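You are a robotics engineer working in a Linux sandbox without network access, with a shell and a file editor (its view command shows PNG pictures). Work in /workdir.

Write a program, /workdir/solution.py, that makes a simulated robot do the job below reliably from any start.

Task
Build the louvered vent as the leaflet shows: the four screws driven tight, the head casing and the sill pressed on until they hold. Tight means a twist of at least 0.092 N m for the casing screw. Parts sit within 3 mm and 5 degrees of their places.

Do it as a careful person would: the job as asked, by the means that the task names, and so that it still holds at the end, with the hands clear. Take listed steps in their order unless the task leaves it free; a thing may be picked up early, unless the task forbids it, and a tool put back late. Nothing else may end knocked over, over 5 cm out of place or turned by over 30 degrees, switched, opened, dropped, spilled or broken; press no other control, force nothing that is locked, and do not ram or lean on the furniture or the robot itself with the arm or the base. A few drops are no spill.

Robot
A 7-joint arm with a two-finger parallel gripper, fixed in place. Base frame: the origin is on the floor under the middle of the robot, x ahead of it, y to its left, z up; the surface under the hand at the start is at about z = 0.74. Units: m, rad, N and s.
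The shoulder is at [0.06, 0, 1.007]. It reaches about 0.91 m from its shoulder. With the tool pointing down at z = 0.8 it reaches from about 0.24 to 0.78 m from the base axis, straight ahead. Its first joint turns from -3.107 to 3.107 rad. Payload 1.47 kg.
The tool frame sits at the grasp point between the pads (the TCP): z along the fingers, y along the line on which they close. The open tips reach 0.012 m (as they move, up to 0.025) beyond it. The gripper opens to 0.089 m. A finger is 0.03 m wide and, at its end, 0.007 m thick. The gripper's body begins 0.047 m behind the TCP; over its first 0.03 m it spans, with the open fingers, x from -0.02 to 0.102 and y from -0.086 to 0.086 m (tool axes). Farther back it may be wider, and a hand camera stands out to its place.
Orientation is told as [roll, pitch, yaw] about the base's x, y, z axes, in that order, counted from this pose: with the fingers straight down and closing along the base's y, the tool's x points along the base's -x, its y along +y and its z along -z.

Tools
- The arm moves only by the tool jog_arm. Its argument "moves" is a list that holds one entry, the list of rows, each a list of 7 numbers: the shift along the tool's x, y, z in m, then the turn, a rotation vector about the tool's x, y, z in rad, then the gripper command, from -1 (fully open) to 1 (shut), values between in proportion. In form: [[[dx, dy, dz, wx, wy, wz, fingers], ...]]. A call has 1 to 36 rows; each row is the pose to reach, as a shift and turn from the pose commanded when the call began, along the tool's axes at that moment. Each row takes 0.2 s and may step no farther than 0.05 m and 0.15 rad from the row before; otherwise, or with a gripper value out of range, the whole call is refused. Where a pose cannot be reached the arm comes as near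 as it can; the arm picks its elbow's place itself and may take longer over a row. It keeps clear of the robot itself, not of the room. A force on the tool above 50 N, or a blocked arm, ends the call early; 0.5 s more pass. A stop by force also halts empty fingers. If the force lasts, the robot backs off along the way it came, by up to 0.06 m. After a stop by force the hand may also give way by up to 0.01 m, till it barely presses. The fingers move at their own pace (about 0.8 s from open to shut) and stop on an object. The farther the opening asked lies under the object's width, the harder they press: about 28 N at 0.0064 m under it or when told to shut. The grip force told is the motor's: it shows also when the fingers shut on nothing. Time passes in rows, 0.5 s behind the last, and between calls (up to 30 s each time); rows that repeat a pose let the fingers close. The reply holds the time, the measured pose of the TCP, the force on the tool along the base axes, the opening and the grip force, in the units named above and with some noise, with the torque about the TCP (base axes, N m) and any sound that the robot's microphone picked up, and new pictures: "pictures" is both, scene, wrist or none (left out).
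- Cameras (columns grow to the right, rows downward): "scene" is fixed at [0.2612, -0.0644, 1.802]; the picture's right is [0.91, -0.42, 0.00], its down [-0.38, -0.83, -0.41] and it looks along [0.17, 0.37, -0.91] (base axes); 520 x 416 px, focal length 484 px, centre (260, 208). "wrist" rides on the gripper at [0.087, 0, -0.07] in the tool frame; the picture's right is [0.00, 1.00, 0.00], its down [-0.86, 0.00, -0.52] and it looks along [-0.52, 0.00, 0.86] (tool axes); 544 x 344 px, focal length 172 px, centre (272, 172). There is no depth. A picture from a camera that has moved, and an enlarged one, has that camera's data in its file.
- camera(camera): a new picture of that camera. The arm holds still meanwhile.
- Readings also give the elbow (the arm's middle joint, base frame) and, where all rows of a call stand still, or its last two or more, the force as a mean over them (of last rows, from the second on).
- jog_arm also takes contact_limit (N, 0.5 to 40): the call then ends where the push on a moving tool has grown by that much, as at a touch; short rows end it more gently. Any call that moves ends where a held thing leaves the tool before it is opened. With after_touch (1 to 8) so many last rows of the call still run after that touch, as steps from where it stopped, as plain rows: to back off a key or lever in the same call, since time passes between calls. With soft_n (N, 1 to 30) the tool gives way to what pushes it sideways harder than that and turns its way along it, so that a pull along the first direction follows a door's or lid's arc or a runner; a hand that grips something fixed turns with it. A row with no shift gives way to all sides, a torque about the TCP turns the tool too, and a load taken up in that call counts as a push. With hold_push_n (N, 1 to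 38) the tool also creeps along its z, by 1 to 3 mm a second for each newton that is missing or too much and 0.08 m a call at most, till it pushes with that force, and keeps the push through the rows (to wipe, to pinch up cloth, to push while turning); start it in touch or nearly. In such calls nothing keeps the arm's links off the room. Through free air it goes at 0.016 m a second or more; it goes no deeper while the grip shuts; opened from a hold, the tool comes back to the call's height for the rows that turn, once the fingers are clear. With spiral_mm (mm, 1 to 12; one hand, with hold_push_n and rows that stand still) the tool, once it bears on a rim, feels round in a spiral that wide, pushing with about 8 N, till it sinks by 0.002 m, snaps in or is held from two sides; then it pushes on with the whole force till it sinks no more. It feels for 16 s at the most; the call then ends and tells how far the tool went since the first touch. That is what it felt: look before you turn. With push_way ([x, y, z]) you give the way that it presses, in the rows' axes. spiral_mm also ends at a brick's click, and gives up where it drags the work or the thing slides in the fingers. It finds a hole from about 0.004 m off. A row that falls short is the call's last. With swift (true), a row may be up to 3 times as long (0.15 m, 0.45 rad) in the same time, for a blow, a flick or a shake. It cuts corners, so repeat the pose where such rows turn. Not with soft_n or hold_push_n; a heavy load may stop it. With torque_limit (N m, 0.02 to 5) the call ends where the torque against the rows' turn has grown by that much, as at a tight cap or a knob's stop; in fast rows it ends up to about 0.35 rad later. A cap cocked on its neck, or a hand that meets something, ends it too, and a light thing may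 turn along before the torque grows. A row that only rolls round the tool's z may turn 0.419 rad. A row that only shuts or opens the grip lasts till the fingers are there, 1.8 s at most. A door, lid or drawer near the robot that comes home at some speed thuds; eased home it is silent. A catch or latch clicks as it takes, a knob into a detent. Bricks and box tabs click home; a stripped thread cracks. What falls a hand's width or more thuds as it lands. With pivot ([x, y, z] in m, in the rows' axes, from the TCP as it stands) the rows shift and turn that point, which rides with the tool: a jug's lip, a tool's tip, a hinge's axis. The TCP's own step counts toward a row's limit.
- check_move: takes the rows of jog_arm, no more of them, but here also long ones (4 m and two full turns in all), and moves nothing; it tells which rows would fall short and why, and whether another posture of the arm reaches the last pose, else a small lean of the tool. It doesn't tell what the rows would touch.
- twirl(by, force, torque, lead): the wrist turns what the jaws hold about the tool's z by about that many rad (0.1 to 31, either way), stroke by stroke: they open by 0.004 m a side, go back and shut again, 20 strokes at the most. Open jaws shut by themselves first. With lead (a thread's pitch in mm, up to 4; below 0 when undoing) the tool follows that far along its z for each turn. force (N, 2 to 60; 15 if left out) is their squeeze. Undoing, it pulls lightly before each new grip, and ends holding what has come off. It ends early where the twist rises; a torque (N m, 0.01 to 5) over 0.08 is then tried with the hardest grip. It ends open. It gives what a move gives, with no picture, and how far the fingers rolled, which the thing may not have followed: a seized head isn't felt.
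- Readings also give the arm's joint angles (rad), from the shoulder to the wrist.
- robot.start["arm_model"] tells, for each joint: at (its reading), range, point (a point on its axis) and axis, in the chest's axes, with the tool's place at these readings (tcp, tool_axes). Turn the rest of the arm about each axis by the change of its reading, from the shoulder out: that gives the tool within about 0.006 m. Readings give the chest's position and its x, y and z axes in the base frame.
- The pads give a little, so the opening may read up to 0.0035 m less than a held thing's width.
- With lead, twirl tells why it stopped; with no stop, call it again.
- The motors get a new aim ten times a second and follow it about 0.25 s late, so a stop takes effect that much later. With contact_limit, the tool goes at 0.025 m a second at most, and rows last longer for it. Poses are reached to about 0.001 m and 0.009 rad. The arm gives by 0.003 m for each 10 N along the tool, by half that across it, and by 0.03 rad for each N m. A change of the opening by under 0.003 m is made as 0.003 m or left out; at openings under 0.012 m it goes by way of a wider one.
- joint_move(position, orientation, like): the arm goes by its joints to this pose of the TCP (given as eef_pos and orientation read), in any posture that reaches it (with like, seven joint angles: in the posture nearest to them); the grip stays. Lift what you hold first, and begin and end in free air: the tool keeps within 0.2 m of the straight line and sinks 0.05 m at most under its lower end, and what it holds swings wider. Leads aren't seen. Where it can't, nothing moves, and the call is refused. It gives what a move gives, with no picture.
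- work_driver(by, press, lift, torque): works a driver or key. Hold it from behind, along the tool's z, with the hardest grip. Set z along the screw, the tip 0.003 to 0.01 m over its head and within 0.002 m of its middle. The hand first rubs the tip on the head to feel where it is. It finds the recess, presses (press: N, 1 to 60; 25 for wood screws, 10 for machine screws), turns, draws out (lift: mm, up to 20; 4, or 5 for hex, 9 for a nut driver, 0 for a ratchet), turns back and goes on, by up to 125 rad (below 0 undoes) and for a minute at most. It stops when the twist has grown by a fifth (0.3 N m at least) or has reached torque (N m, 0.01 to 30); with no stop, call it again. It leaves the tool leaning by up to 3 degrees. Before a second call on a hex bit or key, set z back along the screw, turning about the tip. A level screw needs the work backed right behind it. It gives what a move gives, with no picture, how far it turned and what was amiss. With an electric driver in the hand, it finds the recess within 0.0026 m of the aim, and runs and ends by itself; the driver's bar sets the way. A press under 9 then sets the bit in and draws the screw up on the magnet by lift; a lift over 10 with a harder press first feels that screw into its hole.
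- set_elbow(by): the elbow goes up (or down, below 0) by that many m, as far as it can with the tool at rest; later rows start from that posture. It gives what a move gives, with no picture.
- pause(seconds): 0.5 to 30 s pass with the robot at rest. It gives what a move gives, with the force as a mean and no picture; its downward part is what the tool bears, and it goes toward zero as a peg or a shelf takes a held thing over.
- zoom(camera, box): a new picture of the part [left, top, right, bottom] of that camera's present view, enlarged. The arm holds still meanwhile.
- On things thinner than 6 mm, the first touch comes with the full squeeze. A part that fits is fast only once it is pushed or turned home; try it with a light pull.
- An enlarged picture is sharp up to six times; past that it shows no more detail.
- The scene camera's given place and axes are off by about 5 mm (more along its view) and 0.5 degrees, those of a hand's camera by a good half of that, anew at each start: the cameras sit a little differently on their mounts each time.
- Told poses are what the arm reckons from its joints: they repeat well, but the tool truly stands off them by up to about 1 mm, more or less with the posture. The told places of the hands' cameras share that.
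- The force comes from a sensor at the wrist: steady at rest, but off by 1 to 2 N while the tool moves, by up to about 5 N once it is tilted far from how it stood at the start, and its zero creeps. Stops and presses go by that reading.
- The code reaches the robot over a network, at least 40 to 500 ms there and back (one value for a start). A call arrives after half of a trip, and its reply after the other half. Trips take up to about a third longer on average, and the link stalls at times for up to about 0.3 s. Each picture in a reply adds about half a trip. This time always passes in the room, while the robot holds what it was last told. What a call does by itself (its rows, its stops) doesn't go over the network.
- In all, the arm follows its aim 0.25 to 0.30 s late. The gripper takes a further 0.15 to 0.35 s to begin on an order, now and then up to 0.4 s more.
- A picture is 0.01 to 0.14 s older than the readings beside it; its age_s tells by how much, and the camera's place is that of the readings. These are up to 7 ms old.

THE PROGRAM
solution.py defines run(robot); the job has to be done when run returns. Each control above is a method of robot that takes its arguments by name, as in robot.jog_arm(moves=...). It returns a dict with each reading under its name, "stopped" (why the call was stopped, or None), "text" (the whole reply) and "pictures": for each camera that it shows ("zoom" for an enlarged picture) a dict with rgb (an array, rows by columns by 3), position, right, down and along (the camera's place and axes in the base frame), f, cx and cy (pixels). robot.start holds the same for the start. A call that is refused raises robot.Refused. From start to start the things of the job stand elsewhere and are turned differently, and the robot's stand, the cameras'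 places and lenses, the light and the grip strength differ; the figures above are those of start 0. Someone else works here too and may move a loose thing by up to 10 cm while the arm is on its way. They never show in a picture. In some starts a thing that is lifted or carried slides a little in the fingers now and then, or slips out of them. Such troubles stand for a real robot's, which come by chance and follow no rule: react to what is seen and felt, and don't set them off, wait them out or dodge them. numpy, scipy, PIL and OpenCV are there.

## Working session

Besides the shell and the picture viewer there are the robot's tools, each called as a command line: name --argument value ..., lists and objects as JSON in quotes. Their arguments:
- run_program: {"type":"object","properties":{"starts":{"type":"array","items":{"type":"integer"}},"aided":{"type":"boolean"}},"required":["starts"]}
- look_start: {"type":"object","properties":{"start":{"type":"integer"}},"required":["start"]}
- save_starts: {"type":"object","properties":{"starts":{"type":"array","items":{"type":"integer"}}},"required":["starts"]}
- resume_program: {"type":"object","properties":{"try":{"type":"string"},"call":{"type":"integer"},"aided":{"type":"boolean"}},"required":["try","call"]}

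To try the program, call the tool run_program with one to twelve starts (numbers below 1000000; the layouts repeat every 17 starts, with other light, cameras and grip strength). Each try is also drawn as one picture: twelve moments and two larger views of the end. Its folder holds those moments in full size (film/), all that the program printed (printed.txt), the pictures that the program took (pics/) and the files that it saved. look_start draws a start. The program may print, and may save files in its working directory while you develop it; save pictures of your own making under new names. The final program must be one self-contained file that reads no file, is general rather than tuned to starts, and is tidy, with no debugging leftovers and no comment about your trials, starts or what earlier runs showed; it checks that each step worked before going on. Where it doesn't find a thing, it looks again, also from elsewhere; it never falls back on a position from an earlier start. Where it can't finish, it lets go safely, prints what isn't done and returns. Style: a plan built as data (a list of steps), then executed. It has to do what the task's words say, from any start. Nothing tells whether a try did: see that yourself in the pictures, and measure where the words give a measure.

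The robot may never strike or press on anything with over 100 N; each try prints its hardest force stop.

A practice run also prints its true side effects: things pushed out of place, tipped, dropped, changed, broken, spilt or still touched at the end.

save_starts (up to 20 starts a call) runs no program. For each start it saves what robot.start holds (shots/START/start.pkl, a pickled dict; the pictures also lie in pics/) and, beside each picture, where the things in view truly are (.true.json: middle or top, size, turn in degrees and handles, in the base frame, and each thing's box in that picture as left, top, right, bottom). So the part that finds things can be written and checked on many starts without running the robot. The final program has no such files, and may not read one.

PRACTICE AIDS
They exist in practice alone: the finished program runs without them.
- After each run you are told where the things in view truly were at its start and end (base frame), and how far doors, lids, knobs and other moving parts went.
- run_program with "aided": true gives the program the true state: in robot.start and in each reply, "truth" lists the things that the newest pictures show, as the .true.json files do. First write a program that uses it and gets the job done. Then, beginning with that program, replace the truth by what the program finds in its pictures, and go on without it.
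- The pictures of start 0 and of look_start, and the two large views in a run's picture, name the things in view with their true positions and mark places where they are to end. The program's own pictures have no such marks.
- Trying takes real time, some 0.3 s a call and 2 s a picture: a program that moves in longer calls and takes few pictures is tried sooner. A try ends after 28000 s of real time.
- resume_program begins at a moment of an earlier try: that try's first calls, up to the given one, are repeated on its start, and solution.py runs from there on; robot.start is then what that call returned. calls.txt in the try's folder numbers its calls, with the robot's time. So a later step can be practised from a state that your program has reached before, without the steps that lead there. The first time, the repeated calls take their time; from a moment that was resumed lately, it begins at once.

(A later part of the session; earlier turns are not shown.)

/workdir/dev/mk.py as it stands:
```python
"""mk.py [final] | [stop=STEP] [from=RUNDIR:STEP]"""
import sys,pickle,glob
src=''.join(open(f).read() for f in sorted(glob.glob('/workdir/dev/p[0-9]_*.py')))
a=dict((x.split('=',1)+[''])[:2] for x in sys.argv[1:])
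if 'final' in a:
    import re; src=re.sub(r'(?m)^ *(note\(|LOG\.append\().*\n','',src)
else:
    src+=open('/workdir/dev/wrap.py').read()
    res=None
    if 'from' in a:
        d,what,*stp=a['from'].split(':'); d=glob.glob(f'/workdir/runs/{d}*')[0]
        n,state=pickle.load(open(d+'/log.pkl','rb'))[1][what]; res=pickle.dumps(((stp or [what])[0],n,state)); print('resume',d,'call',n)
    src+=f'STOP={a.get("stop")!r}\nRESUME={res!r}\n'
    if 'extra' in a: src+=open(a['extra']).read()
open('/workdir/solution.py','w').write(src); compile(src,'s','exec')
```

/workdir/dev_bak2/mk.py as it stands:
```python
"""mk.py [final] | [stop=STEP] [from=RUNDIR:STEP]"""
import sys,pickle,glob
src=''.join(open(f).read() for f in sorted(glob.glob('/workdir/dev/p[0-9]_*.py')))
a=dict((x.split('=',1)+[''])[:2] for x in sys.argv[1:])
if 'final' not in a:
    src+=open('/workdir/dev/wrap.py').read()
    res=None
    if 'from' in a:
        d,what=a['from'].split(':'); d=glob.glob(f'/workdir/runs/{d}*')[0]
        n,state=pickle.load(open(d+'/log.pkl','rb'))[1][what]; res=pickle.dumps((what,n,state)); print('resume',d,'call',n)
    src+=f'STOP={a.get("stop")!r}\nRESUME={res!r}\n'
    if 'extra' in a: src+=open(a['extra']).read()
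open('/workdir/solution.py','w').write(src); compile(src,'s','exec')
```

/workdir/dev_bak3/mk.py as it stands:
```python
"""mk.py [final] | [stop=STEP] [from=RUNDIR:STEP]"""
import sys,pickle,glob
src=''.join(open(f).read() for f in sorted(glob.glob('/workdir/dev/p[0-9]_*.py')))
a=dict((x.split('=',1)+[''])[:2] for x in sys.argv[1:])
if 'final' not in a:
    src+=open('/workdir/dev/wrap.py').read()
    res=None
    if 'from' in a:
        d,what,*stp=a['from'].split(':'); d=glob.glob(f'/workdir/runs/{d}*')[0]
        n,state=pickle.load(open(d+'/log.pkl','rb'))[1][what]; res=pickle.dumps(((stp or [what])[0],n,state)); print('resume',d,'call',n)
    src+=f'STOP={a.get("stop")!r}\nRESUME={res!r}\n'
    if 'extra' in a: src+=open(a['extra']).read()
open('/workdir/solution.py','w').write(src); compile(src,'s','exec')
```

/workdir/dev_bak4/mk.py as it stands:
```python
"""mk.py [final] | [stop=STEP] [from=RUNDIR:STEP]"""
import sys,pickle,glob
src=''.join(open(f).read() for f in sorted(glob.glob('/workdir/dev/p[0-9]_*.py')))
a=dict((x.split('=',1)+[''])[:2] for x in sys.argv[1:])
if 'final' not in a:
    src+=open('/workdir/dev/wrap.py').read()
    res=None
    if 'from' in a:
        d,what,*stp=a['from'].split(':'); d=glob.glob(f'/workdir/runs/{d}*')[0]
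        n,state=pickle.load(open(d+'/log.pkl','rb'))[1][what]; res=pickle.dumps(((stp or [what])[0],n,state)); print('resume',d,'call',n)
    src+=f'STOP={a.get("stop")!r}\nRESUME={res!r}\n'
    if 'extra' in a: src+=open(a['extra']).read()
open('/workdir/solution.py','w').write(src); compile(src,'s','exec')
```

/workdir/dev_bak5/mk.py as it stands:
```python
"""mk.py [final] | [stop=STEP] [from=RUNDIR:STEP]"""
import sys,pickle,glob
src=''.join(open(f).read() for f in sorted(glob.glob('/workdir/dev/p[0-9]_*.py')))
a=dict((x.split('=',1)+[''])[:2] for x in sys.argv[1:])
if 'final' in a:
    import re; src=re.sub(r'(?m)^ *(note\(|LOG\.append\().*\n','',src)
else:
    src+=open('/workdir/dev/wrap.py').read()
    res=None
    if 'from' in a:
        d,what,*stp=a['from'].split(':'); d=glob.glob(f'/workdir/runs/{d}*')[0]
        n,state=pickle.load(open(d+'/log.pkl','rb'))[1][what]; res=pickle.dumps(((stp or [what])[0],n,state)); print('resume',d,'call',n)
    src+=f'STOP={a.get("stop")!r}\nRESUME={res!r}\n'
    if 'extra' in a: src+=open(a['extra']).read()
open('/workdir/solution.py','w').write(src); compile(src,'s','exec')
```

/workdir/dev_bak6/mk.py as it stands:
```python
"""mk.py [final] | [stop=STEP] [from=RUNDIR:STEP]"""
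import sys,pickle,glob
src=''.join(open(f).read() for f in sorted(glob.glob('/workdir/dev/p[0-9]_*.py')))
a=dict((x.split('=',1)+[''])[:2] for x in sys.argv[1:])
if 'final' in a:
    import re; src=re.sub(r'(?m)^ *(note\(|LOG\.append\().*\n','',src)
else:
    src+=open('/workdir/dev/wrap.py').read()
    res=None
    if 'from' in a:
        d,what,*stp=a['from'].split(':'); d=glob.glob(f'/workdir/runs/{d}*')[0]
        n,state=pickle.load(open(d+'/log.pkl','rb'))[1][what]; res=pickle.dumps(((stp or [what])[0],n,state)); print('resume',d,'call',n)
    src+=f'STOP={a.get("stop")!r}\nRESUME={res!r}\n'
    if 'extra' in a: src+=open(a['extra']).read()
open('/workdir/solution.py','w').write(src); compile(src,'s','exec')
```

View /workdir/runs/081_start0/leaf4.png

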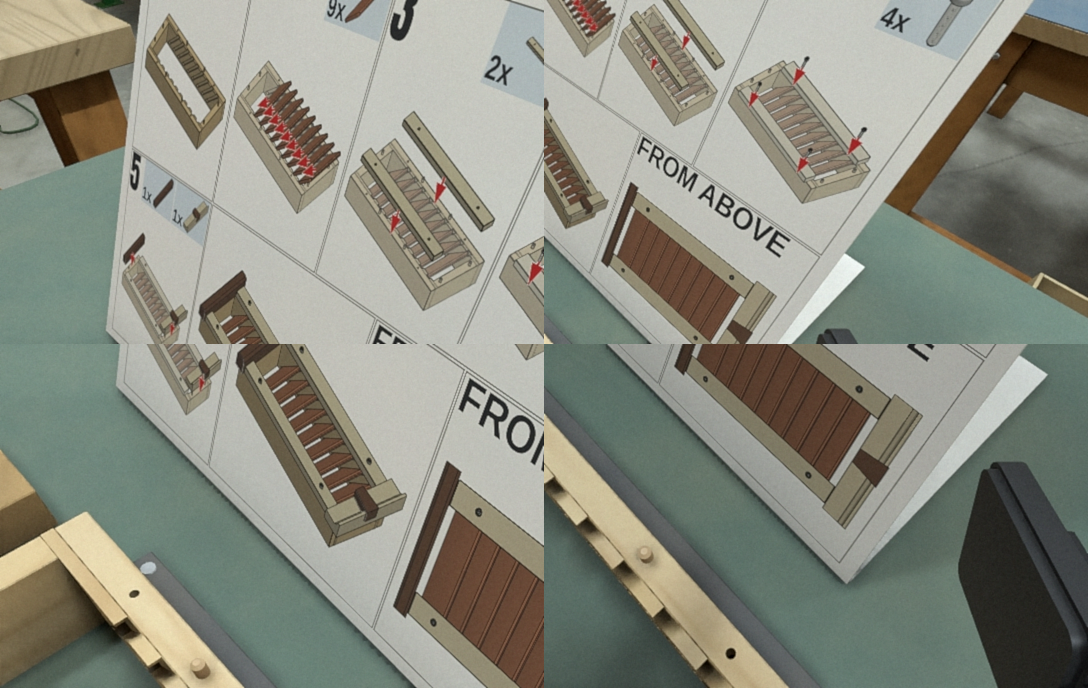

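```bash
cd /workdir/dev; python3 mk.py
```

```text
(no output)
```

run_program --starts '[75,76,77,78,79,80,81,82,83,84,85,86]'

```text
start 75: the program ran to its end; ended at 1318 s after 600 calls; force stops 0; side effects: none; picture: runs/082_start75/film.png
truly, at the start (base frame, m): louver slat middle [0.126, 0.409, 0.774], turned 45.0 degrees; louver slat middle [0.146, 0.428, 0.774], turned 45.0 degrees; louver slat middle [0.166, 0.448, 0.774], turned 45.0 degrees; louver slat middle [0.185, 0.468, 0.774], turned 45.0 degrees; louver slat middle [0.205, 0.488, 0.774], turned 45.0 degrees; louver slat middle [0.225, 0.508, 0.774], turned 45.0 degrees; louver slat middle [0.245, 0.527, 0.774], turned 45.0 degrees; louver slat middle [0.265, 0.547, 0.774], turned 45.0 degrees; louver slat middle [0.284, 0.567, 0.774], turned 45.0 degrees; side casing middle [0.306, 0.164, 0.746], turned -45.0 degrees; side casing middle [0.34, 0.254, 0.746], turned -48.0 degrees; head casing middle [0.555, 0.053, 0.755], turned -45.0 degrees; dark sill middle [0.654, 0.06, 0.753], turned -47.0 degrees; casing screw middle [0.483, 0.128, 0.743], turned -41.0 degrees; casing screw middle [0.474, 0.055, 0.743], turned -121.0 degrees; casing screw middle [0.518, -0.042, 0.743], turned 180.0 degrees
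truly, at the end (base frame, m): louver slat middle [0.385, 0.401, 0.767], turned 135.0 degrees; louver slat middle [0.543, 0.243, 0.767], turned -45.0 degrees; louver slat middle [0.523, 0.263, 0.767], turned -45.0 degrees; louver slat middle [0.504, 0.283, 0.767], turned -45.0 degrees; louver slat middle [0.484, 0.302, 0.767], turned -45.0 degrees; louver slat middle [0.464, 0.322, 0.767], turned -45.0 degrees; louver slat middle [0.444, 0.342, 0.767], turned -45.0 degrees; louver slat middle [0.425, 0.362, 0.767], turned -45.0 degrees; louver slat middle [0.405, 0.382, 0.767], turned -45.0 degrees; side casing middle [0.412, 0.27, 0.796], turned 135.0 degrees; side casing middle [0.516, 0.374, 0.796], turned -45.0 degrees; head casing middle [0.581, 0.205, 0.805], turned -45.0 degrees; dark sill middle [0.354, 0.432, 0.804], turned -45.0 degrees; vent frame middle [0.464, 0.322, 0.769], turned -45.0 degrees; electric cross screwdriver middle [0.772, 0.227, 0.899], turned -35.0 degrees; way bar (green end pushed in: it drives in; red: o middle [0.77, 0.224, 0.848], slid to 0.005 (shut -0.005, open 0.005)
truly, parts that move: way bar (green end pushed in: it drives in; red: o slides from -5 (shut) to 5 (open) mm: 5 at the start, 5 to 5 on the way, 5 at the end; electric cross screwdriver shaft turns from 0 (shut) to 360 (open) degrees: 0.5 at the start, -7553.1 to 0.5 on the way, -7553 at the end
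[395] stand screw 4: no way to take or shift the screw
[570] head casing: the arm was stopped on its way: stopped in row 2: the held thing left the too
[571] the head casing slipped out of the fingers
[600] The vent is built.

start 76: the program ran to its end; ended at 999 s after 571 calls; force stops 0; side effects: none; picture: runs/082_start76/film.png
truly, at the start (base frame, m): louver slat middle [0.428, 0.45, 0.774], turned 0.0 degrees; louver slat middle [0.456, 0.45, 0.774], turned 0.0 degrees; louver slat middle [0.484, 0.45, 0.774], turned 0.0 degrees; louver slat middle [0.512, 0.45, 0.774], turned 0.0 degrees; louver slat middle [0.54, 0.45, 0.774], turned 0.0 degrees; louver slat middle [0.568, 0.45, 0.774], turned 0.0 degrees; louver slat middle [0.596, 0.45, 0.774], turned 0.0 degrees; louver slat middle [0.624, 0.45, 0.774], turned 0.0 degrees; louver slat middle [0.652, 0.45, 0.774], turned 0.0 degrees; side casing middle [0.366, 0.27, 0.746], turned 92.0 degrees; side casing middle [0.45, 0.17, 0.746], turned -99.0 degrees; head casing middle [0.515, -0.089, 0.755], turned -100.0 degrees; dark sill middle [0.381, -0.256, 0.753], turned 11.0 degrees; casing screw middle [0.461, -0.223, 0.743], turned 162.0 degrees; casing screw middle [0.411, -0.003, 0.743], turned 147.0 degrees; casing screw middle [0.656, -0.347, 0.743], turned 16.0 degrees
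truly, at the end (base frame, m): louver slat middle [0.605, 0.262, 0.767], turned -90.0 degrees; louver slat middle [0.606, 0.038, 0.767], turned -90.0 degrees; louver slat middle [0.606, 0.066, 0.767], turned -90.0 degrees; louver slat middle [0.605, 0.094, 0.767], turned -90.0 degrees; louver slat middle [0.606, 0.122, 0.767], turned -90.0 degrees; louver slat middle [0.606, 0.15, 0.767], turned -90.0 degrees; louver slat middle [0.606, 0.178, 0.767], turned -90.0 degrees; louver slat middle [0.605, 0.206, 0.767], turned -90.0 degrees; louver slat middle [0.605, 0.234, 0.767], turned -90.0 degrees; side casing middle [0.532, 0.15, 0.796], turned -90.0 degrees; side casing middle [0.68, 0.15, 0.796], turned -90.0 degrees; head casing middle [0.606, -0.015, 0.805], turned -90.0 degrees; dark sill middle [0.606, 0.306, 0.804], turned 90.0 degrees; vent frame middle [0.606, 0.15, 0.769], turned -90.0 degrees; electric cross screwdriver middle [0.76, -0.163, 0.899], turned -122.0 degrees; vent leaflet middle [0.885, 0.19, 0.873], turned -83.0 degrees
truly, parts that move: way bar (green end pushed in: it drives in; red: o slides from -5 (shut) to 5 (open) mm: 5 at the start, 5 to 5 on the way, 5 at the end; electric cross screwdriver shaft turns from 0 (shut) to 360 (open) degrees: -3719.1 at the start, -7542.7 to -3719.1 on the way, -7542.7 at the end
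[571] The vent is built.

start 77: the program ran to its end; ended at 1297 s after 699 calls; force stops 0; side effects: none; picture: runs/082_start77/film.png
truly, at the start (base frame, m): louver slat middle [0.378, 0.15, 0.774], turned 0.0 degrees; louver slat middle [0.406, 0.15, 0.774], turned 0.0 degrees; louver slat middle [0.434, 0.15, 0.774], turned 0.0 degrees; louver slat middle [0.462, 0.15, 0.774], turned 0.0 degrees; louver slat middle [0.49, 0.15, 0.774], turned 0.0 degrees; louver slat middle [0.518, 0.15, 0.774], turned 0.0 degrees; louver slat middle [0.546, 0.15, 0.774], turned 0.0 degrees; louver slat middle [0.574, 0.15, 0.774], turned 0.0 degrees; louver slat middle [0.602, 0.15, 0.774], turned 0.0 degrees; side casing middle [0.346, -0.115, 0.746], turned -91.0 degrees; side casing middle [0.409, -0.129, 0.746], turned -87.0 degrees; head casing middle [0.43, -0.404, 0.755], turned -90.0 degrees; dark sill middle [0.402, -0.501, 0.753], turned 92.0 degrees; casing screw middle [0.521, -0.606, 0.743], turned -66.0 degrees; casing screw middle [0.549, -0.46, 0.743], turned -164.0 degrees; casing screw middle [0.348, -0.312, 0.743], turned -171.0 degrees
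truly, at the end (base frame, m): louver slat middle [0.556, -0.038, 0.767], turned 90.0 degrees; louver slat middle [0.556, -0.262, 0.767], turned 90.0 degrees; louver slat middle [0.556, -0.234, 0.767], turned -90.0 degrees; louver slat middle [0.556, -0.206, 0.767], turned -90.0 degrees; louver slat middle [0.556, -0.178, 0.767], turned -90.0 degrees; louver slat middle [0.556, -0.15, 0.767], turned -90.0 degrees; louver slat middle [0.556, -0.122, 0.767], turned -90.0 degrees; louver slat middle [0.556, -0.094, 0.767], turned -90.0 degrees; louver slat middle [0.555, -0.066, 0.767], turned -90.0 degrees; side casing middle [0.482, -0.15, 0.796], turned -90.0 degrees; side casing middle [0.63, -0.15, 0.796], turned 90.0 degrees; head casing middle [0.556, -0.315, 0.805], turned -90.0 degrees; dark sill middle [0.556, 0.006, 0.804], turned 90.0 degrees; vent frame middle [0.556, -0.15, 0.769], turned -90.0 degrees; electric cross screwdriver middle [0.616, -0.416, 0.899], turned -87.0 degrees; vent leaflet middle [0.76, -0.1, 0.873], turned -92.0 degrees
[254] near side casing: the side casing is no longer seen where it was
[265] near side casing: the fingers missed the side casing
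[276] near side casing: the fingers missed the side casing
[284] near side casing: the side casing is no longer seen where it was
[432] stand screw 3: the screw slipped out of the fingers
[672] head casing: the head casing slipped out of the fingers
[699] The vent is built.

start 78: the program ran to its end; ended at 1175 s after 604 calls; force stops 0; side effects: none; picture: runs/082_start78/film.png
truly, at the start (base frame, m): louver slat middle [0.126, 0.479, 0.774], turned 45.0 degrees; louver slat middle [0.146, 0.499, 0.774], turned 45.0 degrees; louver slat middle [0.166, 0.519, 0.774], turned 45.0 degrees; louver slat middle [0.185, 0.539, 0.774], turned 45.0 degrees; louver slat middle [0.205, 0.559, 0.774], turned 45.0 degrees; louver slat middle [0.225, 0.578, 0.774], turned 45.0 degrees; louver slat middle [0.245, 0.598, 0.774], turned 45.0 degrees; louver slat middle [0.265, 0.618, 0.774], turned 45.0 degrees; louver slat middle [0.284, 0.638, 0.774], turned 45.0 degrees; side casing middle [0.333, 0.217, 0.746], turned -48.0 degrees; side casing middle [0.36, 0.293, 0.746], turned -39.0 degrees; head casing middle [0.551, 0.13, 0.755], turned -66.0 degrees; dark sill middle [0.629, 0.05, 0.753], turned -49.0 degrees; vent frame middle [0.463, 0.392, 0.769], turned -45.0 degrees; electric cross screwdriver middle [0.758, 0.249, 0.899], turned -65.0 degrees; way bar (green end pushed in: it drives in; red: o middle [0.753, 0.247, 0.848], slid to 0.005 (shut -0.005, open 0.005)
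truly, at the end (base frame, m): louver slat middle [0.384, 0.472, 0.767], turned -45.0 degrees; louver slat middle [0.543, 0.313, 0.767], turned -45.0 degrees; louver slat middle [0.523, 0.333, 0.767], turned -45.0 degrees; louver slat middle [0.504, 0.353, 0.767], turned -45.0 degrees; louver slat middle [0.484, 0.373, 0.767], turned -45.0 degrees; louver slat middle [0.464, 0.393, 0.767], turned -45.0 degrees; louver slat middle [0.444, 0.413, 0.767], turned -45.0 degrees; louver slat middle [0.425, 0.433, 0.767], turned -45.0 degrees; louver slat middle [0.405, 0.452, 0.767], turned -45.0 degrees; side casing middle [0.517, 0.445, 0.796], turned 135.0 degrees; side casing middle [0.412, 0.34, 0.796], turned 135.0 degrees; head casing middle [0.581, 0.276, 0.805], turned -45.0 degrees; dark sill middle [0.354, 0.503, 0.804], turned 135.0 degrees; vent frame middle [0.464, 0.392, 0.769], turned -45.0 degrees; electric cross screwdriver middle [0.757, 0.247, 0.899], turned -55.0 degrees; way bar (green end pushed in: it drives in; red: o middle [0.753, 0.245, 0.848], slid to 0.005 (shut -0.005, open 0.005)
truly, parts that move: way bar (green end pushed in: it drives in; red: o slides from -5 (shut) to 5 (open) mm: 5 at the start, 5 to 5 on the way, 5 at the end; electric cross screwdriver shaft turns from 0 (shut) to 360 (open) degrees: 0.1 at the start, -7606.1 to 0.1 on the way, -7606.1 at the end
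[604] The vent is built.

start 79: the program ran to its end; ended at 1027 s after 581 calls; force stops 0; side effects: none; picture: runs/082_start79/film.png
truly, at the start (base frame, m): louver slat middle [0.161, 0.373, 0.774], turned 45.0 degrees; louver slat middle [0.181, 0.393, 0.774], turned 45.0 degrees; louver slat middle [0.201, 0.413, 0.774], turned 45.0 degrees; louver slat middle [0.221, 0.433, 0.774], turned 45.0 degrees; louver slat middle [0.241, 0.452, 0.774], turned 45.0 degrees; louver slat middle [0.26, 0.472, 0.774], turned 45.0 degrees; louver slat middle [0.28, 0.492, 0.774], turned 45.0 degrees; louver slat middle [0.3, 0.512, 0.774], turned 45.0 degrees; louver slat middle [0.32, 0.532, 0.774], turned 45.0 degrees; side casing middle [0.321, 0.152, 0.746], turned -50.0 degrees; side casing middle [0.369, 0.213, 0.746], turned -45.0 degrees; head casing middle [0.598, 0.023, 0.755], turned -43.0 degrees; dark sill middle [0.669, -0.022, 0.753], turned -31.0 degrees; casing screw middle [0.809, -0.027, 0.743], turned 123.0 degrees; casing screw middle [0.719, -0.115, 0.743], turned -155.0 degrees; vent frame middle [0.499, 0.286, 0.769], turned -45.0 degrees
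truly, at the end (base frame, m): louver slat middle [0.419, 0.366, 0.767], turned 135.0 degrees; louver slat middle [0.577, 0.207, 0.767], turned 135.0 degrees; louver slat middle [0.558, 0.227, 0.767], turned -45.0 degrees; louver slat middle [0.538, 0.247, 0.767], turned -45.0 degrees; louver slat middle [0.518, 0.267, 0.767], turned -45.0 degrees; louver slat middle [0.499, 0.287, 0.767], turned -45.0 degrees; louver slat middle [0.479, 0.307, 0.767], turned -45.0 degrees; louver slat middle [0.459, 0.326, 0.767], turned -45.0 degrees; louver slat middle [0.439, 0.346, 0.767], turned -45.0 degrees; side casing middle [0.446, 0.235, 0.796], turned -45.0 degrees; side casing middle [0.551, 0.34, 0.796], turned -45.0 degrees; head casing middle [0.616, 0.17, 0.805], turned -45.0 degrees; dark sill middle [0.388, 0.397, 0.804], turned -45.0 degrees; vent frame middle [0.499, 0.287, 0.769], turned -45.0 degrees; vent leaflet middle [0.69, 0.464, 0.873], turned -49.0 degrees; electric cross screwdriver middle [0.8, 0.137, 0.899], turned -30.0 degrees
truly, parts that move: way bar (green end pushed in: it drives in; red: o slides from -5 (shut) to 5 (open) mm: 5 at the start, 5 to 5 on the way, 5 at the end
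[245] near side casing: the side casing is no longer seen where it was
[581] The vent is built.

start 80: the program ran to its end; ended at 1089 s after 594 calls; force stops 0; side effects: none; picture: runs/082_start80/film.png
truly, at the start (base frame, m): louver slat middle [0.161, 0.373, 0.774], turned 45.0 degrees; louver slat middle [0.181, 0.393, 0.774], turned 45.0 degrees; louver slat middle [0.201, 0.413, 0.774], turned 45.0 degrees; louver slat middle [0.221, 0.433, 0.774], turned 45.0 degrees; louver slat middle [0.241, 0.452, 0.774], turned 45.0 degrees; louver slat middle [0.26, 0.472, 0.774], turned 45.0 degrees; louver slat middle [0.28, 0.492, 0.774], turned 45.0 degrees; louver slat middle [0.3, 0.512, 0.774], turned 45.0 degrees; louver slat middle [0.32, 0.532, 0.774], turned 45.0 degrees; side casing middle [0.302, 0.157, 0.746], turned -45.0 degrees; side casing middle [0.439, 0.146, 0.746], turned -42.0 degrees; head casing middle [0.587, -0.011, 0.755], turned -49.0 degrees; dark sill middle [0.643, -0.035, 0.753], turned -45.0 degrees; vent frame middle [0.499, 0.286, 0.769], turned -45.0 degrees; electric cross screwdriver middle [0.7, 0.144, 0.899], turned -37.0 degrees; way bar (green end pushed in: it drives in; red: o middle [0.698, 0.141, 0.848], slid to 0.005 (shut -0.005, open 0.005)
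truly, at the end (base frame, m): louver slat middle [0.42, 0.367, 0.767], turned 135.0 degrees; louver slat middle [0.578, 0.208, 0.767], turned -45.0 degrees; louver slat middle [0.557, 0.227, 0.767], turned -45.0 degrees; louver slat middle [0.538, 0.248, 0.767], turned -45.0 degrees; louver slat middle [0.518, 0.267, 0.767], turned -45.0 degrees; louver slat middle [0.498, 0.287, 0.767], turned -45.0 degrees; louver slat middle [0.479, 0.307, 0.767], turned -45.0 degrees; louver slat middle [0.459, 0.327, 0.767], turned -45.0 degrees; louver slat middle [0.439, 0.347, 0.767], turned -45.0 degrees; side casing middle [0.551, 0.34, 0.796], turned -45.0 degrees; side casing middle [0.447, 0.235, 0.796], turned -45.0 degrees; head casing middle [0.615, 0.17, 0.805], turned -45.0 degrees; dark sill middle [0.388, 0.397, 0.804], turned -45.0 degrees; vent frame middle [0.499, 0.287, 0.769], turned -45.0 degrees; electric cross screwdriver middle [0.701, 0.143, 0.899], turned -37.0 degrees; way bar (green end pushed in: it drives in; red: o middle [0.698, 0.139, 0.848], slid to 0.005 (shut -0.005, open 0.005)
truly, parts that move: way bar (green end pushed in: it drives in; red: o slides from -5 (shut) to 5 (open) mm: 5 at the start, 5 to 5 on the way, 5 at the end; electric cross screwdriver shaft turns from 0 (shut) to 360 (open) degrees: -0.2 at the start, -7584 to -0.2 on the way, -7583.9 at the end
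[337] stand screw 2: the fingers missed the screw
[594] The vent is built.

start 81: the program ran to its end; ended at 1019 s after 594 calls; force stops 0; side effects: none; picture: runs/082_start81/film.png
truly, at the start (base frame, m): louver slat middle [0.055, 0.479, 0.774], turned 45.0 degrees; louver slat middle [0.075, 0.499, 0.774], turned 45.0 degrees; louver slat middle [0.095, 0.519, 0.774], turned 45.0 degrees; louver slat middle [0.115, 0.539, 0.774], turned 45.0 degrees; louver slat middle [0.134, 0.559, 0.774], turned 45.0 degrees; louver slat middle [0.154, 0.578, 0.774], turned 45.0 degrees; louver slat middle [0.174, 0.598, 0.774], turned 45.0 degrees; louver slat middle [0.194, 0.618, 0.774], turned 45.0 degrees; louver slat middle [0.214, 0.638, 0.774], turned 45.0 degrees; side casing middle [0.254, 0.204, 0.746], turned -48.0 degrees; side casing middle [0.3, 0.302, 0.746], turned -46.0 degrees; head casing middle [0.48, 0.165, 0.755], turned -45.0 degrees; dark sill middle [0.551, 0.045, 0.753], turned -39.0 degrees; casing screw middle [0.452, 0.055, 0.743], turned -36.0 degrees; casing screw middle [0.495, 0.087, 0.743], turned -98.0 degrees; vent frame middle [0.393, 0.392, 0.769], turned -45.0 degrees
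truly, at the end (base frame, m): louver slat middle [0.314, 0.472, 0.767], turned -45.0 degrees; louver slat middle [0.472, 0.314, 0.767], turned -45.0 degrees; louver slat middle [0.453, 0.334, 0.767], turned -45.0 degrees; louver slat middle [0.432, 0.353, 0.767], turned -45.0 degrees; louver slat middle [0.413, 0.373, 0.767], turned -45.0 degrees; louver slat middle [0.393, 0.393, 0.767], turned -45.0 degrees; louver slat middle [0.374, 0.413, 0.767], turned -45.0 degrees; louver slat middle [0.353, 0.432, 0.767], turned -45.0 degrees; louver slat middle [0.334, 0.453, 0.767], turned -45.0 degrees; side casing middle [0.446, 0.445, 0.796], turned -45.0 degrees; side casing middle [0.341, 0.34, 0.796], turned 135.0 degrees; head casing middle [0.51, 0.276, 0.805], turned -45.0 degrees; dark sill middle [0.283, 0.503, 0.804], turned -45.0 degrees; vent frame middle [0.393, 0.393, 0.769], turned -45.0 degrees; electric cross screwdriver middle [0.63, 0.276, 0.899], turned -54.0 degrees; way bar (green end pushed in: it drives in; red: o middle [0.625, 0.274, 0.848], slid to 0.005 (shut -0.005, open 0.005)
truly, parts that move: way bar (green end pushed in: it drives in; red: o slides from -5 (shut) to 5 (open) mm: 5 at the start, 5 to 5 on the way, 5 at the end
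[223] far side casing: the side casing slipped out of the fingers
[594] The vent is built.

start 82: the program ran to its end; ended at 1091 s after 625 calls; force stops 0; side effects: none; picture: runs/082_start82/film.png
truly, at the start (base frame, m): louver slat middle [0.232, 0.515, 0.774], turned 45.0 degrees; louver slat middle [0.252, 0.535, 0.774], turned 45.0 degrees; louver slat middle [0.272, 0.554, 0.774], turned 45.0 degrees; louver slat middle [0.291, 0.574, 0.774], turned 45.0 degrees; louver slat middle [0.311, 0.594, 0.774], turned 45.0 degrees; louver slat middle [0.331, 0.614, 0.774], turned 45.0 degrees; louver slat middle [0.351, 0.633, 0.774], turned 45.0 degrees; louver slat middle [0.371, 0.653, 0.774], turned 45.0 degrees; louver slat middle [0.39, 0.673, 0.774], turned 45.0 degrees; side casing middle [0.426, 0.254, 0.746], turned -41.0 degrees; side casing middle [0.458, 0.363, 0.746], turned -41.0 degrees; head casing middle [0.659, 0.18, 0.755], turned 154.0 degrees; dark sill middle [0.765, 0.113, 0.753], turned -43.0 degrees; vent frame middle [0.569, 0.428, 0.769], turned -45.0 degrees
truly, at the end (base frame, m): louver slat middle [0.49, 0.508, 0.767], turned -45.0 degrees; louver slat middle [0.649, 0.35, 0.767], turned -45.0 degrees; louver slat middle [0.629, 0.369, 0.767], turned -45.0 degrees; louver slat middle [0.609, 0.389, 0.767], turned -45.0 degrees; louver slat middle [0.589, 0.409, 0.767], turned -45.0 degrees; louver slat middle [0.569, 0.429, 0.767], turned -45.0 degrees; louver slat middle [0.549, 0.448, 0.767], turned -45.0 degrees; louver slat middle [0.529, 0.468, 0.767], turned -45.0 degrees; louver slat middle [0.51, 0.487, 0.767], turned -45.0 degrees; side casing middle [0.621, 0.481, 0.796],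 turned 135.0 degrees; side casing middle [0.517, 0.376, 0.796], turned -45.0 degrees; head casing middle [0.686, 0.311, 0.805], turned -45.0 degrees; dark sill middle [0.459, 0.539, 0.804], turned -45.0 degrees; vent frame middle [0.569, 0.428, 0.769], turned -45.0 degrees; electric cross screwdriver middle [0.872, 0.305, 0.899], turned -81.0 degrees; vent leaflet middle [0.73, 0.651, 0.873], turned -41.0 degrees
truly, parts that move: way bar (green end pushed in: it drives in; red: o slides from -5 (shut) to 5 (open) mm: 5 at the start, 5 to 5 on the way, 5 at the end; electric cross screwdriver shaft turns from 0 (shut) to 360 (open) degrees: 0.2 at the start, -7503.4 to 0.2 on the way, -7503.4 at the end
[257] near side casing: the fingers missed the side casing
[268] near side casing: the fingers missed the side casing
[625] The vent is built.

start 83: the program ran to its end; ended at 1143 s after 672 calls; force stops 1, the hardest at 50 N; side effects: none; picture: runs/082_start83/film.png
truly, at the start (base frame, m): louver slat middle [0.328, 0.2, 0.774], turned 0.0 degrees; louver slat middle [0.356, 0.2, 0.774], turned 0.0 degrees; louver slat middle [0.384, 0.2, 0.774], turned 0.0 degrees; louver slat middle [0.412, 0.2, 0.774], turned 0.0 degrees; louver slat middle [0.44, 0.2, 0.774], turned 0.0 degrees; louver slat middle [0.468, 0.2, 0.774], turned 0.0 degrees; louver slat middle [0.496, 0.2, 0.774], turned 0.0 degrees; louver slat middle [0.524, 0.2, 0.774], turned 0.0 degrees; louver slat middle [0.552, 0.2, 0.774], turned 0.0 degrees; side casing middle [0.289, -0.032, 0.746], turned -87.0 degrees; side casing middle [0.379, -0.128, 0.746], turned -95.0 degrees; head casing middle [0.363, -0.357, 0.755], turned -79.0 degrees; dark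 sill middle [0.38, -0.43, 0.753], turned -90.0 degrees; vent frame middle [0.505, -0.1, 0.769], turned -90.0 degrees; vent leaflet middle [0.75, -0.08, 0.873], turned -83.0 degrees
truly, at the end (base frame, m): louver slat middle [0.506, 0.012, 0.767], turned 90.0 degrees; louver slat middle [0.506, -0.212, 0.767], turned 90.0 degrees; louver slat middle [0.505, -0.184, 0.767], turned 90.0 degrees; louver slat middle [0.506, -0.156, 0.767], turned -90.0 degrees; louver slat middle [0.506, -0.128, 0.767], turned -90.0 degrees; louver slat middle [0.506, -0.1, 0.767], turned -90.0 degrees; louver slat middle [0.505, -0.072, 0.767], turned -90.0 degrees; louver slat middle [0.506, -0.044, 0.767], turned -90.0 degrees; louver slat middle [0.505, -0.016, 0.767], turned -90.0 degrees; side casing middle [0.58, -0.1, 0.796], turned 90.0 degrees; side casing middle [0.432, -0.1, 0.796], turned -90.0 degrees; head casing middle [0.506, -0.265, 0.805], turned -90.0 degrees; dark sill middle [0.506, 0.056, 0.804], turned -90.0 degrees; vent frame middle [0.506, -0.1, 0.769], turned -90.0 degrees; vent leaflet middle [0.75, -0.08, 0.873], turned -83.0 degrees; electric cross screwdriver middle [0.584, -0.404, 0.899], turned -54.0 degrees
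truly, parts that move: way bar (green end pushed in: it drives in; red: o slides from -5 (shut) to 5 (open) mm: 5 at the start, 5 to 5 on the way, 5 at the end; electric cross screwdriver shaft turns from 0 (shut) to 360 (open) degrees: -1893.5 at the start, -7643.8 to -1893.5 on the way, -7643.6 at the end
[256] near side casing: the fingers missed the side casing
[362] stand screw 2: the fingers missed the screw
[610] put the driver back: the driver does not go into its stand
[672] The vent is built.

start 84: the program ran to its end; ended at 1266 s after 633 calls; force stops 0; side effects: none; picture: runs/082_start84/film.png
truly, at the start (base frame, m): louver slat middle [0.161, 0.515, 0.774], turned 45.0 degrees; louver slat middle [0.181, 0.535, 0.774], turned 45.0 degrees; louver slat middle [0.201, 0.554, 0.774], turned 45.0 degrees; louver slat middle [0.221, 0.574, 0.774], turned 45.0 degrees; louver slat middle [0.241, 0.594, 0.774], turned 45.0 degrees; louver slat middle [0.26, 0.614, 0.774], turned 45.0 degrees; louver slat middle [0.28, 0.634, 0.774], turned 45.0 degrees; louver slat middle [0.3, 0.653, 0.774], turned 45.0 degrees; louver slat middle [0.32, 0.673, 0.774], turned 45.0 degrees; side casing middle [0.312, 0.304, 0.746], turned -49.0 degrees; side casing middle [0.354, 0.383, 0.746], turned -45.0 degrees; head casing middle [0.582, 0.163, 0.755], turned -44.0 degrees; dark sill middle [0.643, 0.089, 0.753], turned -56.0 degrees; vent frame middle [0.499, 0.428, 0.769], turned -45.0 degrees
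truly, at the end (base frame, m): louver slat middle [0.42, 0.507, 0.767], turned -45.0 degrees; louver slat middle [0.578, 0.349, 0.767], turned -45.0 degrees; louver slat middle [0.558, 0.369, 0.767], turned -45.0 degrees; louver slat middle [0.539, 0.389, 0.767], turned -45.0 degrees; louver slat middle [0.519, 0.409, 0.767], turned -45.0 degrees; louver slat middle [0.499, 0.428, 0.767], turned -45.0 degrees; louver slat middle [0.479, 0.448, 0.767], turned -45.0 degrees; louver slat middle [0.459, 0.468, 0.767], turned -45.0 degrees; louver slat middle [0.44, 0.488, 0.767], turned -45.0 degrees; side casing middle [0.446, 0.376, 0.796], turned 135.0 degrees; side casing middle [0.551, 0.481, 0.796], turned 135.0 degrees; head casing middle [0.616, 0.311, 0.805], turned -45.0 degrees; dark sill middle [0.389, 0.538, 0.804], turned -45.0 degrees; vent frame middle [0.499, 0.428, 0.769], turned -45.0 degrees; vent leaflet middle [0.677, 0.589, 0.873], turned -57.0 degrees; electric cross screwdriver middle [0.806, 0.283, 0.899], turned -83.0 degrees
truly, parts that move: way bar (green end pushed in: it drives in; red: o slides from -5 (shut) to 5 (open) mm: 5 at the start, 5 to 5 on the way, 5 at the end; electric cross screwdriver shaft turns from 0 (shut) to 360 (open) degrees: 0 at the start, -5658.9 to 0 on the way, -5658.9 at the end
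[633] The vent is built.

start 85: the program ran to its end; ended at 1052 s after 607 calls; force stops 0; side effects: none; picture: runs/082_start85/film.png
truly, at the start (base frame, m): louver slat middle [0.126, 0.55, 0.774], turned 45.0 degrees; louver slat middle [0.146, 0.57, 0.774], turned 45.0 degrees; louver slat middle [0.166, 0.59, 0.774], turned 45.0 degrees; louver slat middle [0.185, 0.609, 0.774], turned 45.0 degrees; louver slat middle [0.205, 0.629, 0.774], turned 45.0 degrees; louver slat middle [0.225, 0.649, 0.774], turned 45.0 degrees; louver slat middle [0.245, 0.669, 0.774], turned 45.0 degrees; louver slat middle [0.265, 0.689, 0.774], turned 45.0 degrees; louver slat middle [0.284, 0.708, 0.774], turned 45.0 degrees; side casing middle [0.297, 0.303, 0.746], turned -45.0 degrees; side casing middle [0.331, 0.399, 0.746], turned 135.0 degrees; head casing middle [0.563, 0.205, 0.755], turned -46.0 degrees; dark sill middle [0.608, 0.11, 0.753], turned 138.0 degrees; vent frame middle [0.463, 0.463, 0.769], turned -45.0 degrees
truly, at the end (base frame, m): louver slat middle [0.384, 0.542, 0.767], turned -45.0 degrees; louver slat middle [0.543, 0.385, 0.767], turned -45.0 degrees; louver slat middle [0.523, 0.404, 0.767], turned -45.0 degrees; louver slat middle [0.503, 0.424, 0.767], turned -45.0 degrees; louver slat middle [0.483, 0.444, 0.767], turned -45.0 degrees; louver slat middle [0.463, 0.464, 0.767], turned -45.0 degrees; louver slat middle [0.443, 0.483, 0.767], turned -45.0 degrees; louver slat middle [0.423, 0.503, 0.767], turned -45.0 degrees; louver slat middle [0.403, 0.522, 0.767], turned -45.0 degrees; side casing middle [0.411, 0.411, 0.796], turned -45.0 degrees; side casing middle [0.515, 0.516, 0.796], turned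 -45.0 degrees; head casing middle [0.58, 0.347, 0.805], turned -45.0 degrees; dark sill middle [0.353, 0.573, 0.804], turned 135.0 degrees; vent frame middle [0.463, 0.463, 0.769], turned -45.0 degrees; electric cross screwdriver middle [0.751, 0.339, 0.899], turned -26.0 degrees; vent leaflet middle [0.569, 0.7, 0.873], turned -46.0 degrees
truly, parts that move: way bar (green end pushed in: it drives in; red: o slides from -5 (shut) to 5 (open) mm: 5 at the start, 5 to 5 on the way, 5 at the end; electric cross screwdriver shaft turns from 0 (shut) to 360 (open) degrees: -1864 at the start, -7507.9 to -1864 on the way, -7507.9 at the end
[607] The vent is built.

start 86: the program ran to its end; ended at 1149 s after 599 calls; force stops 0; side effects: none; picture: runs/082_start86/film.png
truly, at the start (base frame, m): louver slat middle [0.055, 0.55, 0.774], turned 45.0 degrees; louver slat middle [0.075, 0.57, 0.774], turned 45.0 degrees; louver slat middle [0.095, 0.59, 0.774], turned 45.0 degrees; louver slat middle [0.115, 0.61, 0.774], turned 45.0 degrees; louver slat middle [0.134, 0.629, 0.774], turned 45.0 degrees; louver slat middle [0.154, 0.649, 0.774], turned 45.0 degrees; louver slat middle [0.174, 0.669, 0.774], turned 45.0 degrees; louver slat middle [0.194, 0.689, 0.774], turned 45.0 degrees; louver slat middle [0.214, 0.708, 0.774], turned 45.0 degrees; side casing middle [0.229, 0.303, 0.746], turned -43.0 degrees; side casing middle [0.344, 0.324, 0.746], turned 136.0 degrees; head casing middle [0.478, 0.186, 0.755], turned -44.0 degrees; dark sill middle [0.77, 0.156, 0.753], turned -14.0 degrees; casing screw middle [0.351, 0.155, 0.743], turned -99.0 degrees; electric cross screwdriver middle [0.613, 0.307, 0.899], turned -24.0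 degrees; way bar (green end pushed in: it drives in; red: o middle [0.611, 0.303, 0.848], slid to 0.005 (shut -0.005, open 0.005)
truly, at the end (base frame, m): louver slat middle [0.313, 0.543, 0.767], turned -45.0 degrees; louver slat middle [0.472, 0.384, 0.767], turned -45.0 degrees; louver slat middle [0.452, 0.404, 0.767], turned -45.0 degrees; louver slat middle [0.433, 0.424, 0.767], turned -45.0 degrees; louver slat middle [0.413, 0.444, 0.767], turned -45.0 degrees; louver slat middle [0.393, 0.463, 0.767], turned -45.0 degrees; louver slat middle [0.373, 0.484, 0.767], turned -45.0 degrees; louver slat middle [0.353, 0.504, 0.767], turned -45.0 degrees; louver slat middle [0.333, 0.523, 0.767], turned -45.0 degrees; side casing middle [0.341, 0.411, 0.796], turned 135.0 degrees; side casing middle [0.445, 0.516, 0.796], turned 135.0 degrees; head casing middle [0.51, 0.347, 0.805], turned -45.0 degrees; dark sill middle [0.283, 0.574, 0.804], turned -45.0 degrees; vent frame middle [0.393, 0.463, 0.769], turned -45.0 degrees; electric cross screwdriver middle [0.614, 0.307, 0.899], turned -24.0 degrees; way bar (green end pushed in: it drives in; red: o middle [0.611, 0.303, 0.848], slid to 0.005 (shut -0.005, open 0.005)
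truly, parts that move: way bar (green end pushed in: it drives in; red: o slides from -5 (shut) to 5 (open) mm: 5 at the start, 5 to 5 on the way, 5 at the end; electric cross screwdriver shaft turns from 0 (shut) to 360 (open) degrees: -0 at the start, -7497.3 to -0 on the way, -7497.3 at the end
[254] near side casing: the side casing is no longer seen where it was
[599] The vent is built.
```

```bash
cd /workdir/runs; for d in 082_*; do echo $d $(grep -c "heard: click" $d/log.txt) $(grep -c "heard: snap" $d/log.txt) $(grep -c thud $d/log.txt) $(grep -c crack $d/log.txt); done; grep -n -B12 -A12 "above 50\|over 50\|force on the tool was\|50 N" 082_start83/log.txt | cut -c1-260 | head -60
```

```text
082_start75 5 2 0 0
082_start76 4 2 0 0
082_start77 4 2 0 0
082_start78 4 2 0 0
082_start79 4 2 0 0
082_start80 4 2 0 0
082_start81 4 2 0 0
082_start82 4 2 0 0
082_start83 4 2 0 0
082_start84 4 2 0 0
082_start85 4 2 0 0
082_start86 4 2 0 0
379-[620]    search dark [('0.65', 330, -126), ('0.54', 330, -156), ('0.51', 330, -96)]
380-[621]    fit sill share 0.69 at [ 329.9 -125.9    0. ] d [0.1 0.1 0. ] [0.  0.  0.6]
381-[621]    fit sill share 0.69 at [ 329.9 -125.9    0. ] d [-0.1 -0.1  0. ] [0.  0.  0.6]
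382-[625]    fit sill share 0.97 at [ 330.  -125.4    0. ] d [ 0.5 -0.   0. ] [0.  0.  0.1]
383-[627]    feel short -0.6 tcp [ 329.7 -115.    34. ] q [-0.7  0.5 -0.2  1.9  0.2  0.7 -1.1]
384-[628]    shut sill True 23.1 tool z [  -0.   -0. -100.]
385-[632]     jog_arm {'contact_limit': 4} stop: stopped in row 12: touch [] F [-0.8, -0.4, -0.3] M [0.02, -0.08, 0.0] gap 0.0227 z 0.8302
386-[632]    feel short 8.8 tcp [-156.    10.8   90.8] q [-0.   0.2  0.2  2.3 -0.   0.7  0.2]
387-[635]     jog_arm {'hold_push_n': 10, 'spiral_mm': 4} stop: stopped in row 4: it sank and bears again, or is held from two sides; the commanded pose is now the measured one [] F [-0.5, 0.0, 0.3] M [-0.01, -0.03, 0.0] gap 0.0227 z 0.8248
388-[635]    SPIRAL 1.401049143023525 [ 0.5 -0.   1.4]
389-[640]     jog_arm {'contact_limit': 4} stop: stopped in row 8: touch [] F [-0.5, -0.3, 0.2] M [0.04, -0.07, -0.01] gap 0.0 z 0.8425
390-[640]    feel short 9.1 tcp [-156.     0.6  103.1] q [-0.   0.1  0.2  2.3 -0.   0.7  0.1]
391:[641]     jog_arm {'hold_push_n': 24} stop: stopped in row 4: the force on the tool passed its limit at 50 N (the readings are from after the stop); the commanded pose is now the measured one ['heard: snap'] F [-0.3, -0.2, -0.4] M [0.05, -0.07, 0.0] gap 0.
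392-[641] press 1.0826420504374683 True 0.00018742205611566032
393-[642] == head casing t 1095.0
394-[644]    search cream [('0.64', 258, -141), ('0.23', 162, -66)]
395-[647]    search cream [('0.64', 258, -141), ('0.23', 159, -63), ('0.19', 282, -255)]
396-[648]    fit head casing share 0.81 at [ 256.9 -142.1    0. ] d [ 0.9 -1.3  0. ] [0.  0.  1.3]
397-[648]    fit head casing share 0.36 at [ 257.4 -141.9    0. ] d [-0.8  0.8  0. ] [0.  0.  1.3]
398-[652]    fit head casing share 0.83 at [ 256.8 -142.1    0. ] d [-0. -0.  0.] [0. 0. 0.]
399-[654]    feel short -0.1 tcp [ 258.3 -150.1   26. ] q [-0.7  0.3 -0.2  2.3  0.1  0.5  2. ]
400-[655]    shut head casing True 41.3 tool z [  -0.   -0. -100.]
401-[659]     jog_arm {'contact_limit': 4} stop: stopped in row 12: touch [] F [-0.4, -0.5, -1.1] M [-0.01, -0.06, -0.03] gap 0.0413 z 0.8218
402-[659]    feel short 8.4 tcp [165.5  -8.3  82.4] q [-0.4  0.3 -0.1  2.1  0.1  0.8  2.6]
403-[668]     jog_arm {'contact_limit': 4} stop: stopped in row 7: touch [] F [-0.1, -0.2, 0.0] M [0.02, -0.08, 0.0] gap 0.0 z 0.8455
```

```bash
cd /workdir/runs; grep -n "click" 082_start75/log.txt | cut -c1-170; sed -n '/== drive screw 4/,/== sill/p' 082_start83/log.txt | sed -E 's/jog_arm //; s/stop: stopped in row/r/; s/; the commanded pose is now the measured one//' | cut -c1-170
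```

```text
260:[453]     jog_arm {'hold_push_n': 10} stop:  ['heard: click'] F [-0.4, -1.7, 8.0] M [-0.31, 0.1, 0.44] gap 0.042 z 1.0003
278:[473]     jog_arm {'hold_push_n': 10} stop:  ['heard: click'] F [-0.4, -1.2, 6.5] M [-0.21, 0.04, 0.41] gap 0.042 z 1.0001
280:[474]     jog_arm {} stop:  ['heard: click'] F [0.7, -0.4, 1.7] M [-0.05, -0.16, 0.62] gap 0.042 z 1.0001
300:[495]     jog_arm {'hold_push_n': 10} stop:  ['heard: click'] F [0.1, -1.6, 7.0] M [-0.33, -0.07, 0.44] gap 0.042 z 1.005
315:[512]     jog_arm {'hold_push_n': 10} stop:  ['heard: click'] F [-0.5, -1.6, 8.1] M [-0.12, 0.15, 0.42] gap 0.042 z 1.005
[564] == drive screw 4 t 977.2
[567]     {'contact_limit': 3} r 9: touch [] F [-0.4, -0.3, -3.3] M [0.04, -0.07, -0.03] gap 0.042 z 0.9988
[567]    feel short 3.9 tcp [ 61.  -72.3 259.4] q [-0.6  0.  -0.1  2.   0.4  1.5  0.8]
[570]    BIT 0.7210734 [ 0.2 -0.4 -0. ] [  1.6   1.7 196.4]
[572]     {'contact_limit': 3} r 7: touch [] F [-0.4, -0.9, -3.0] M [-0.07, -0.1, -0.04] gap 0.042 z 1.011
[572]    feel short 8.2 tcp [106.3 -72.1 271.6] q [-0.6  0.1 -0.1  1.8  0.4  1.6  0.8]
[572] drive [0. 0. 0.] 0.012197557248137498
[573]     {'hold_push_n': 8} stop:  [] F [-1.7, -0.8, 3.4] M [-0.09, 0.05, -0.04] gap 0.042 z 1.0087
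[574]     {'hold_push_n': 10} stop:  [] F [-1.6, -0.7, 5.8] M [0.01, 0.18, 0.0] gap 0.042 z 1.0052
[575]     {'hold_push_n': 10} stop:  [] F [-1.6, 0.0, 5.8] M [-0.01, 0.23, -0.01] gap 0.042 z 1.0009
[576]     {'hold_push_n': 10} stop:  ['heard: click'] F [-1.7, -0.3, 6.9] M [0.02, 0.22, 0.43] gap 0.042 z 0.9996
[576]    FREE 10.2 44.0
[577]    FREE 2.0999999999999996 38.0
[578]    FREE -0.40000000000000036 9.0
[579]    FREE -1.1000000000000005 4.0
[580]    FREE -0.10000000000000009 -1.0
[581]     {'contact_limit': 3} r 3: touch [] F [-0.5, 0.2, 2.3] M [0.12, -0.05, -0.03] gap 0.042 z 1.0026
[581]    FREE 5.6 -1.9999999999999998
[582]    FREE 0.09999999999999964 -1.0
[583]    FREE 0.09999999999999964 -1.0
[584]    FREE -0.20000000000000018 -1.9999999999999998
[585]    FREE -0.20000000000000018 -1.9999999999999998
[586]    FREE -0.40000000000000036 -1.0
[588] == put the driver back t 1009.7
[591]     {'contact_limit': 3} r 2: touch [] F [-0.4, -0.5, -3.1] M [-0.07, -0.2, -0.06] gap 0.042 z 0.9959
[591]    feel short 56.1 tcp [305.2  79.5 256.5] q [-0.7  0.6 -0.2  1.2  0.7  1.4  1.5]
[594]     {'contact_limit': 3} r 2: touch [] F [-1.0, 0.1, -2.3] M [-0.05, -0.01, -0.06] gap 0.042 z 0.9957
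[594]    feel short 55.9 tcp [304.7  81.7 256.3] q [-0.7  0.6 -0.2  1.2  0.7  1.4  1.5]
[597]     {'contact_limit': 3} r 2: touch [] F [-0.7, -0.1, -2.5] M [-0.08, -0.14, -0.07] gap 0.042 z 0.9957
[597]    feel short 55.9 tcp [303.   81.  256.3] q [-0.7  0.6 -0.2  1.2  0.7  1.4  1.5]
[600]     {'contact_limit': 3} r 2: touch [] F [-0.1, -0.3, -2.6] M [-0.08, -0.19, -0.06] gap 0.042 z 0.9957
[600]    feel short 55.9 tcp [302.9  78.8 256.3] q [-0.7  0.6 -0.2  1.2  0.7  1.3  1.5]
[603]     {'contact_limit': 3} r 2: touch [] F [0.0, 0.5, -2.6] M [0.04, -0.2, -0.07] gap 0.042 z 0.9957
[603]    feel short 55.9 tcp [304.4  77.9 256.3] q [-0.7  0.6 -0.2  1.2  0.7  1.4  1.5]
[606]     {'contact_limit': 3} r 2: touch [] F [-0.2, 1.2, -4.3] M [0.19, -0.16, -0.05] gap 0.042 z 0.9947
[606]    feel short 54.9 tcp [306.   79.4 255.3] q [-0.7  0.6 -0.2  1.2  0.7  1.4  1.5]
[609]     {'contact_limit': 3} r 2: touch [] F [-0.7, 0.3, -3.6] M [-0.05, -0.16, -0.08] gap 0.042 z 1.0056
[609]    feel short 65.8 tcp [306.7  81.3 266.2] q [-0.7  0.6 -0.2  1.1  0.7  1.4  1.5]
[610] PRINT put the driver back: the driver does not go into its stand
[614]     {'contact_limit': 3} r 3: touch [] F [-1.1, 0.8, -2.8] M [0.07, -0.05, -0.07] gap 0.042 z 0.9419
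[614]    feel short 2.1 tcp [303.8  79.6 202.5] q [-0.7  0.7 -0.2  1.3  0.7  1.3  1.4]
[616] == sill t 1055.7
```

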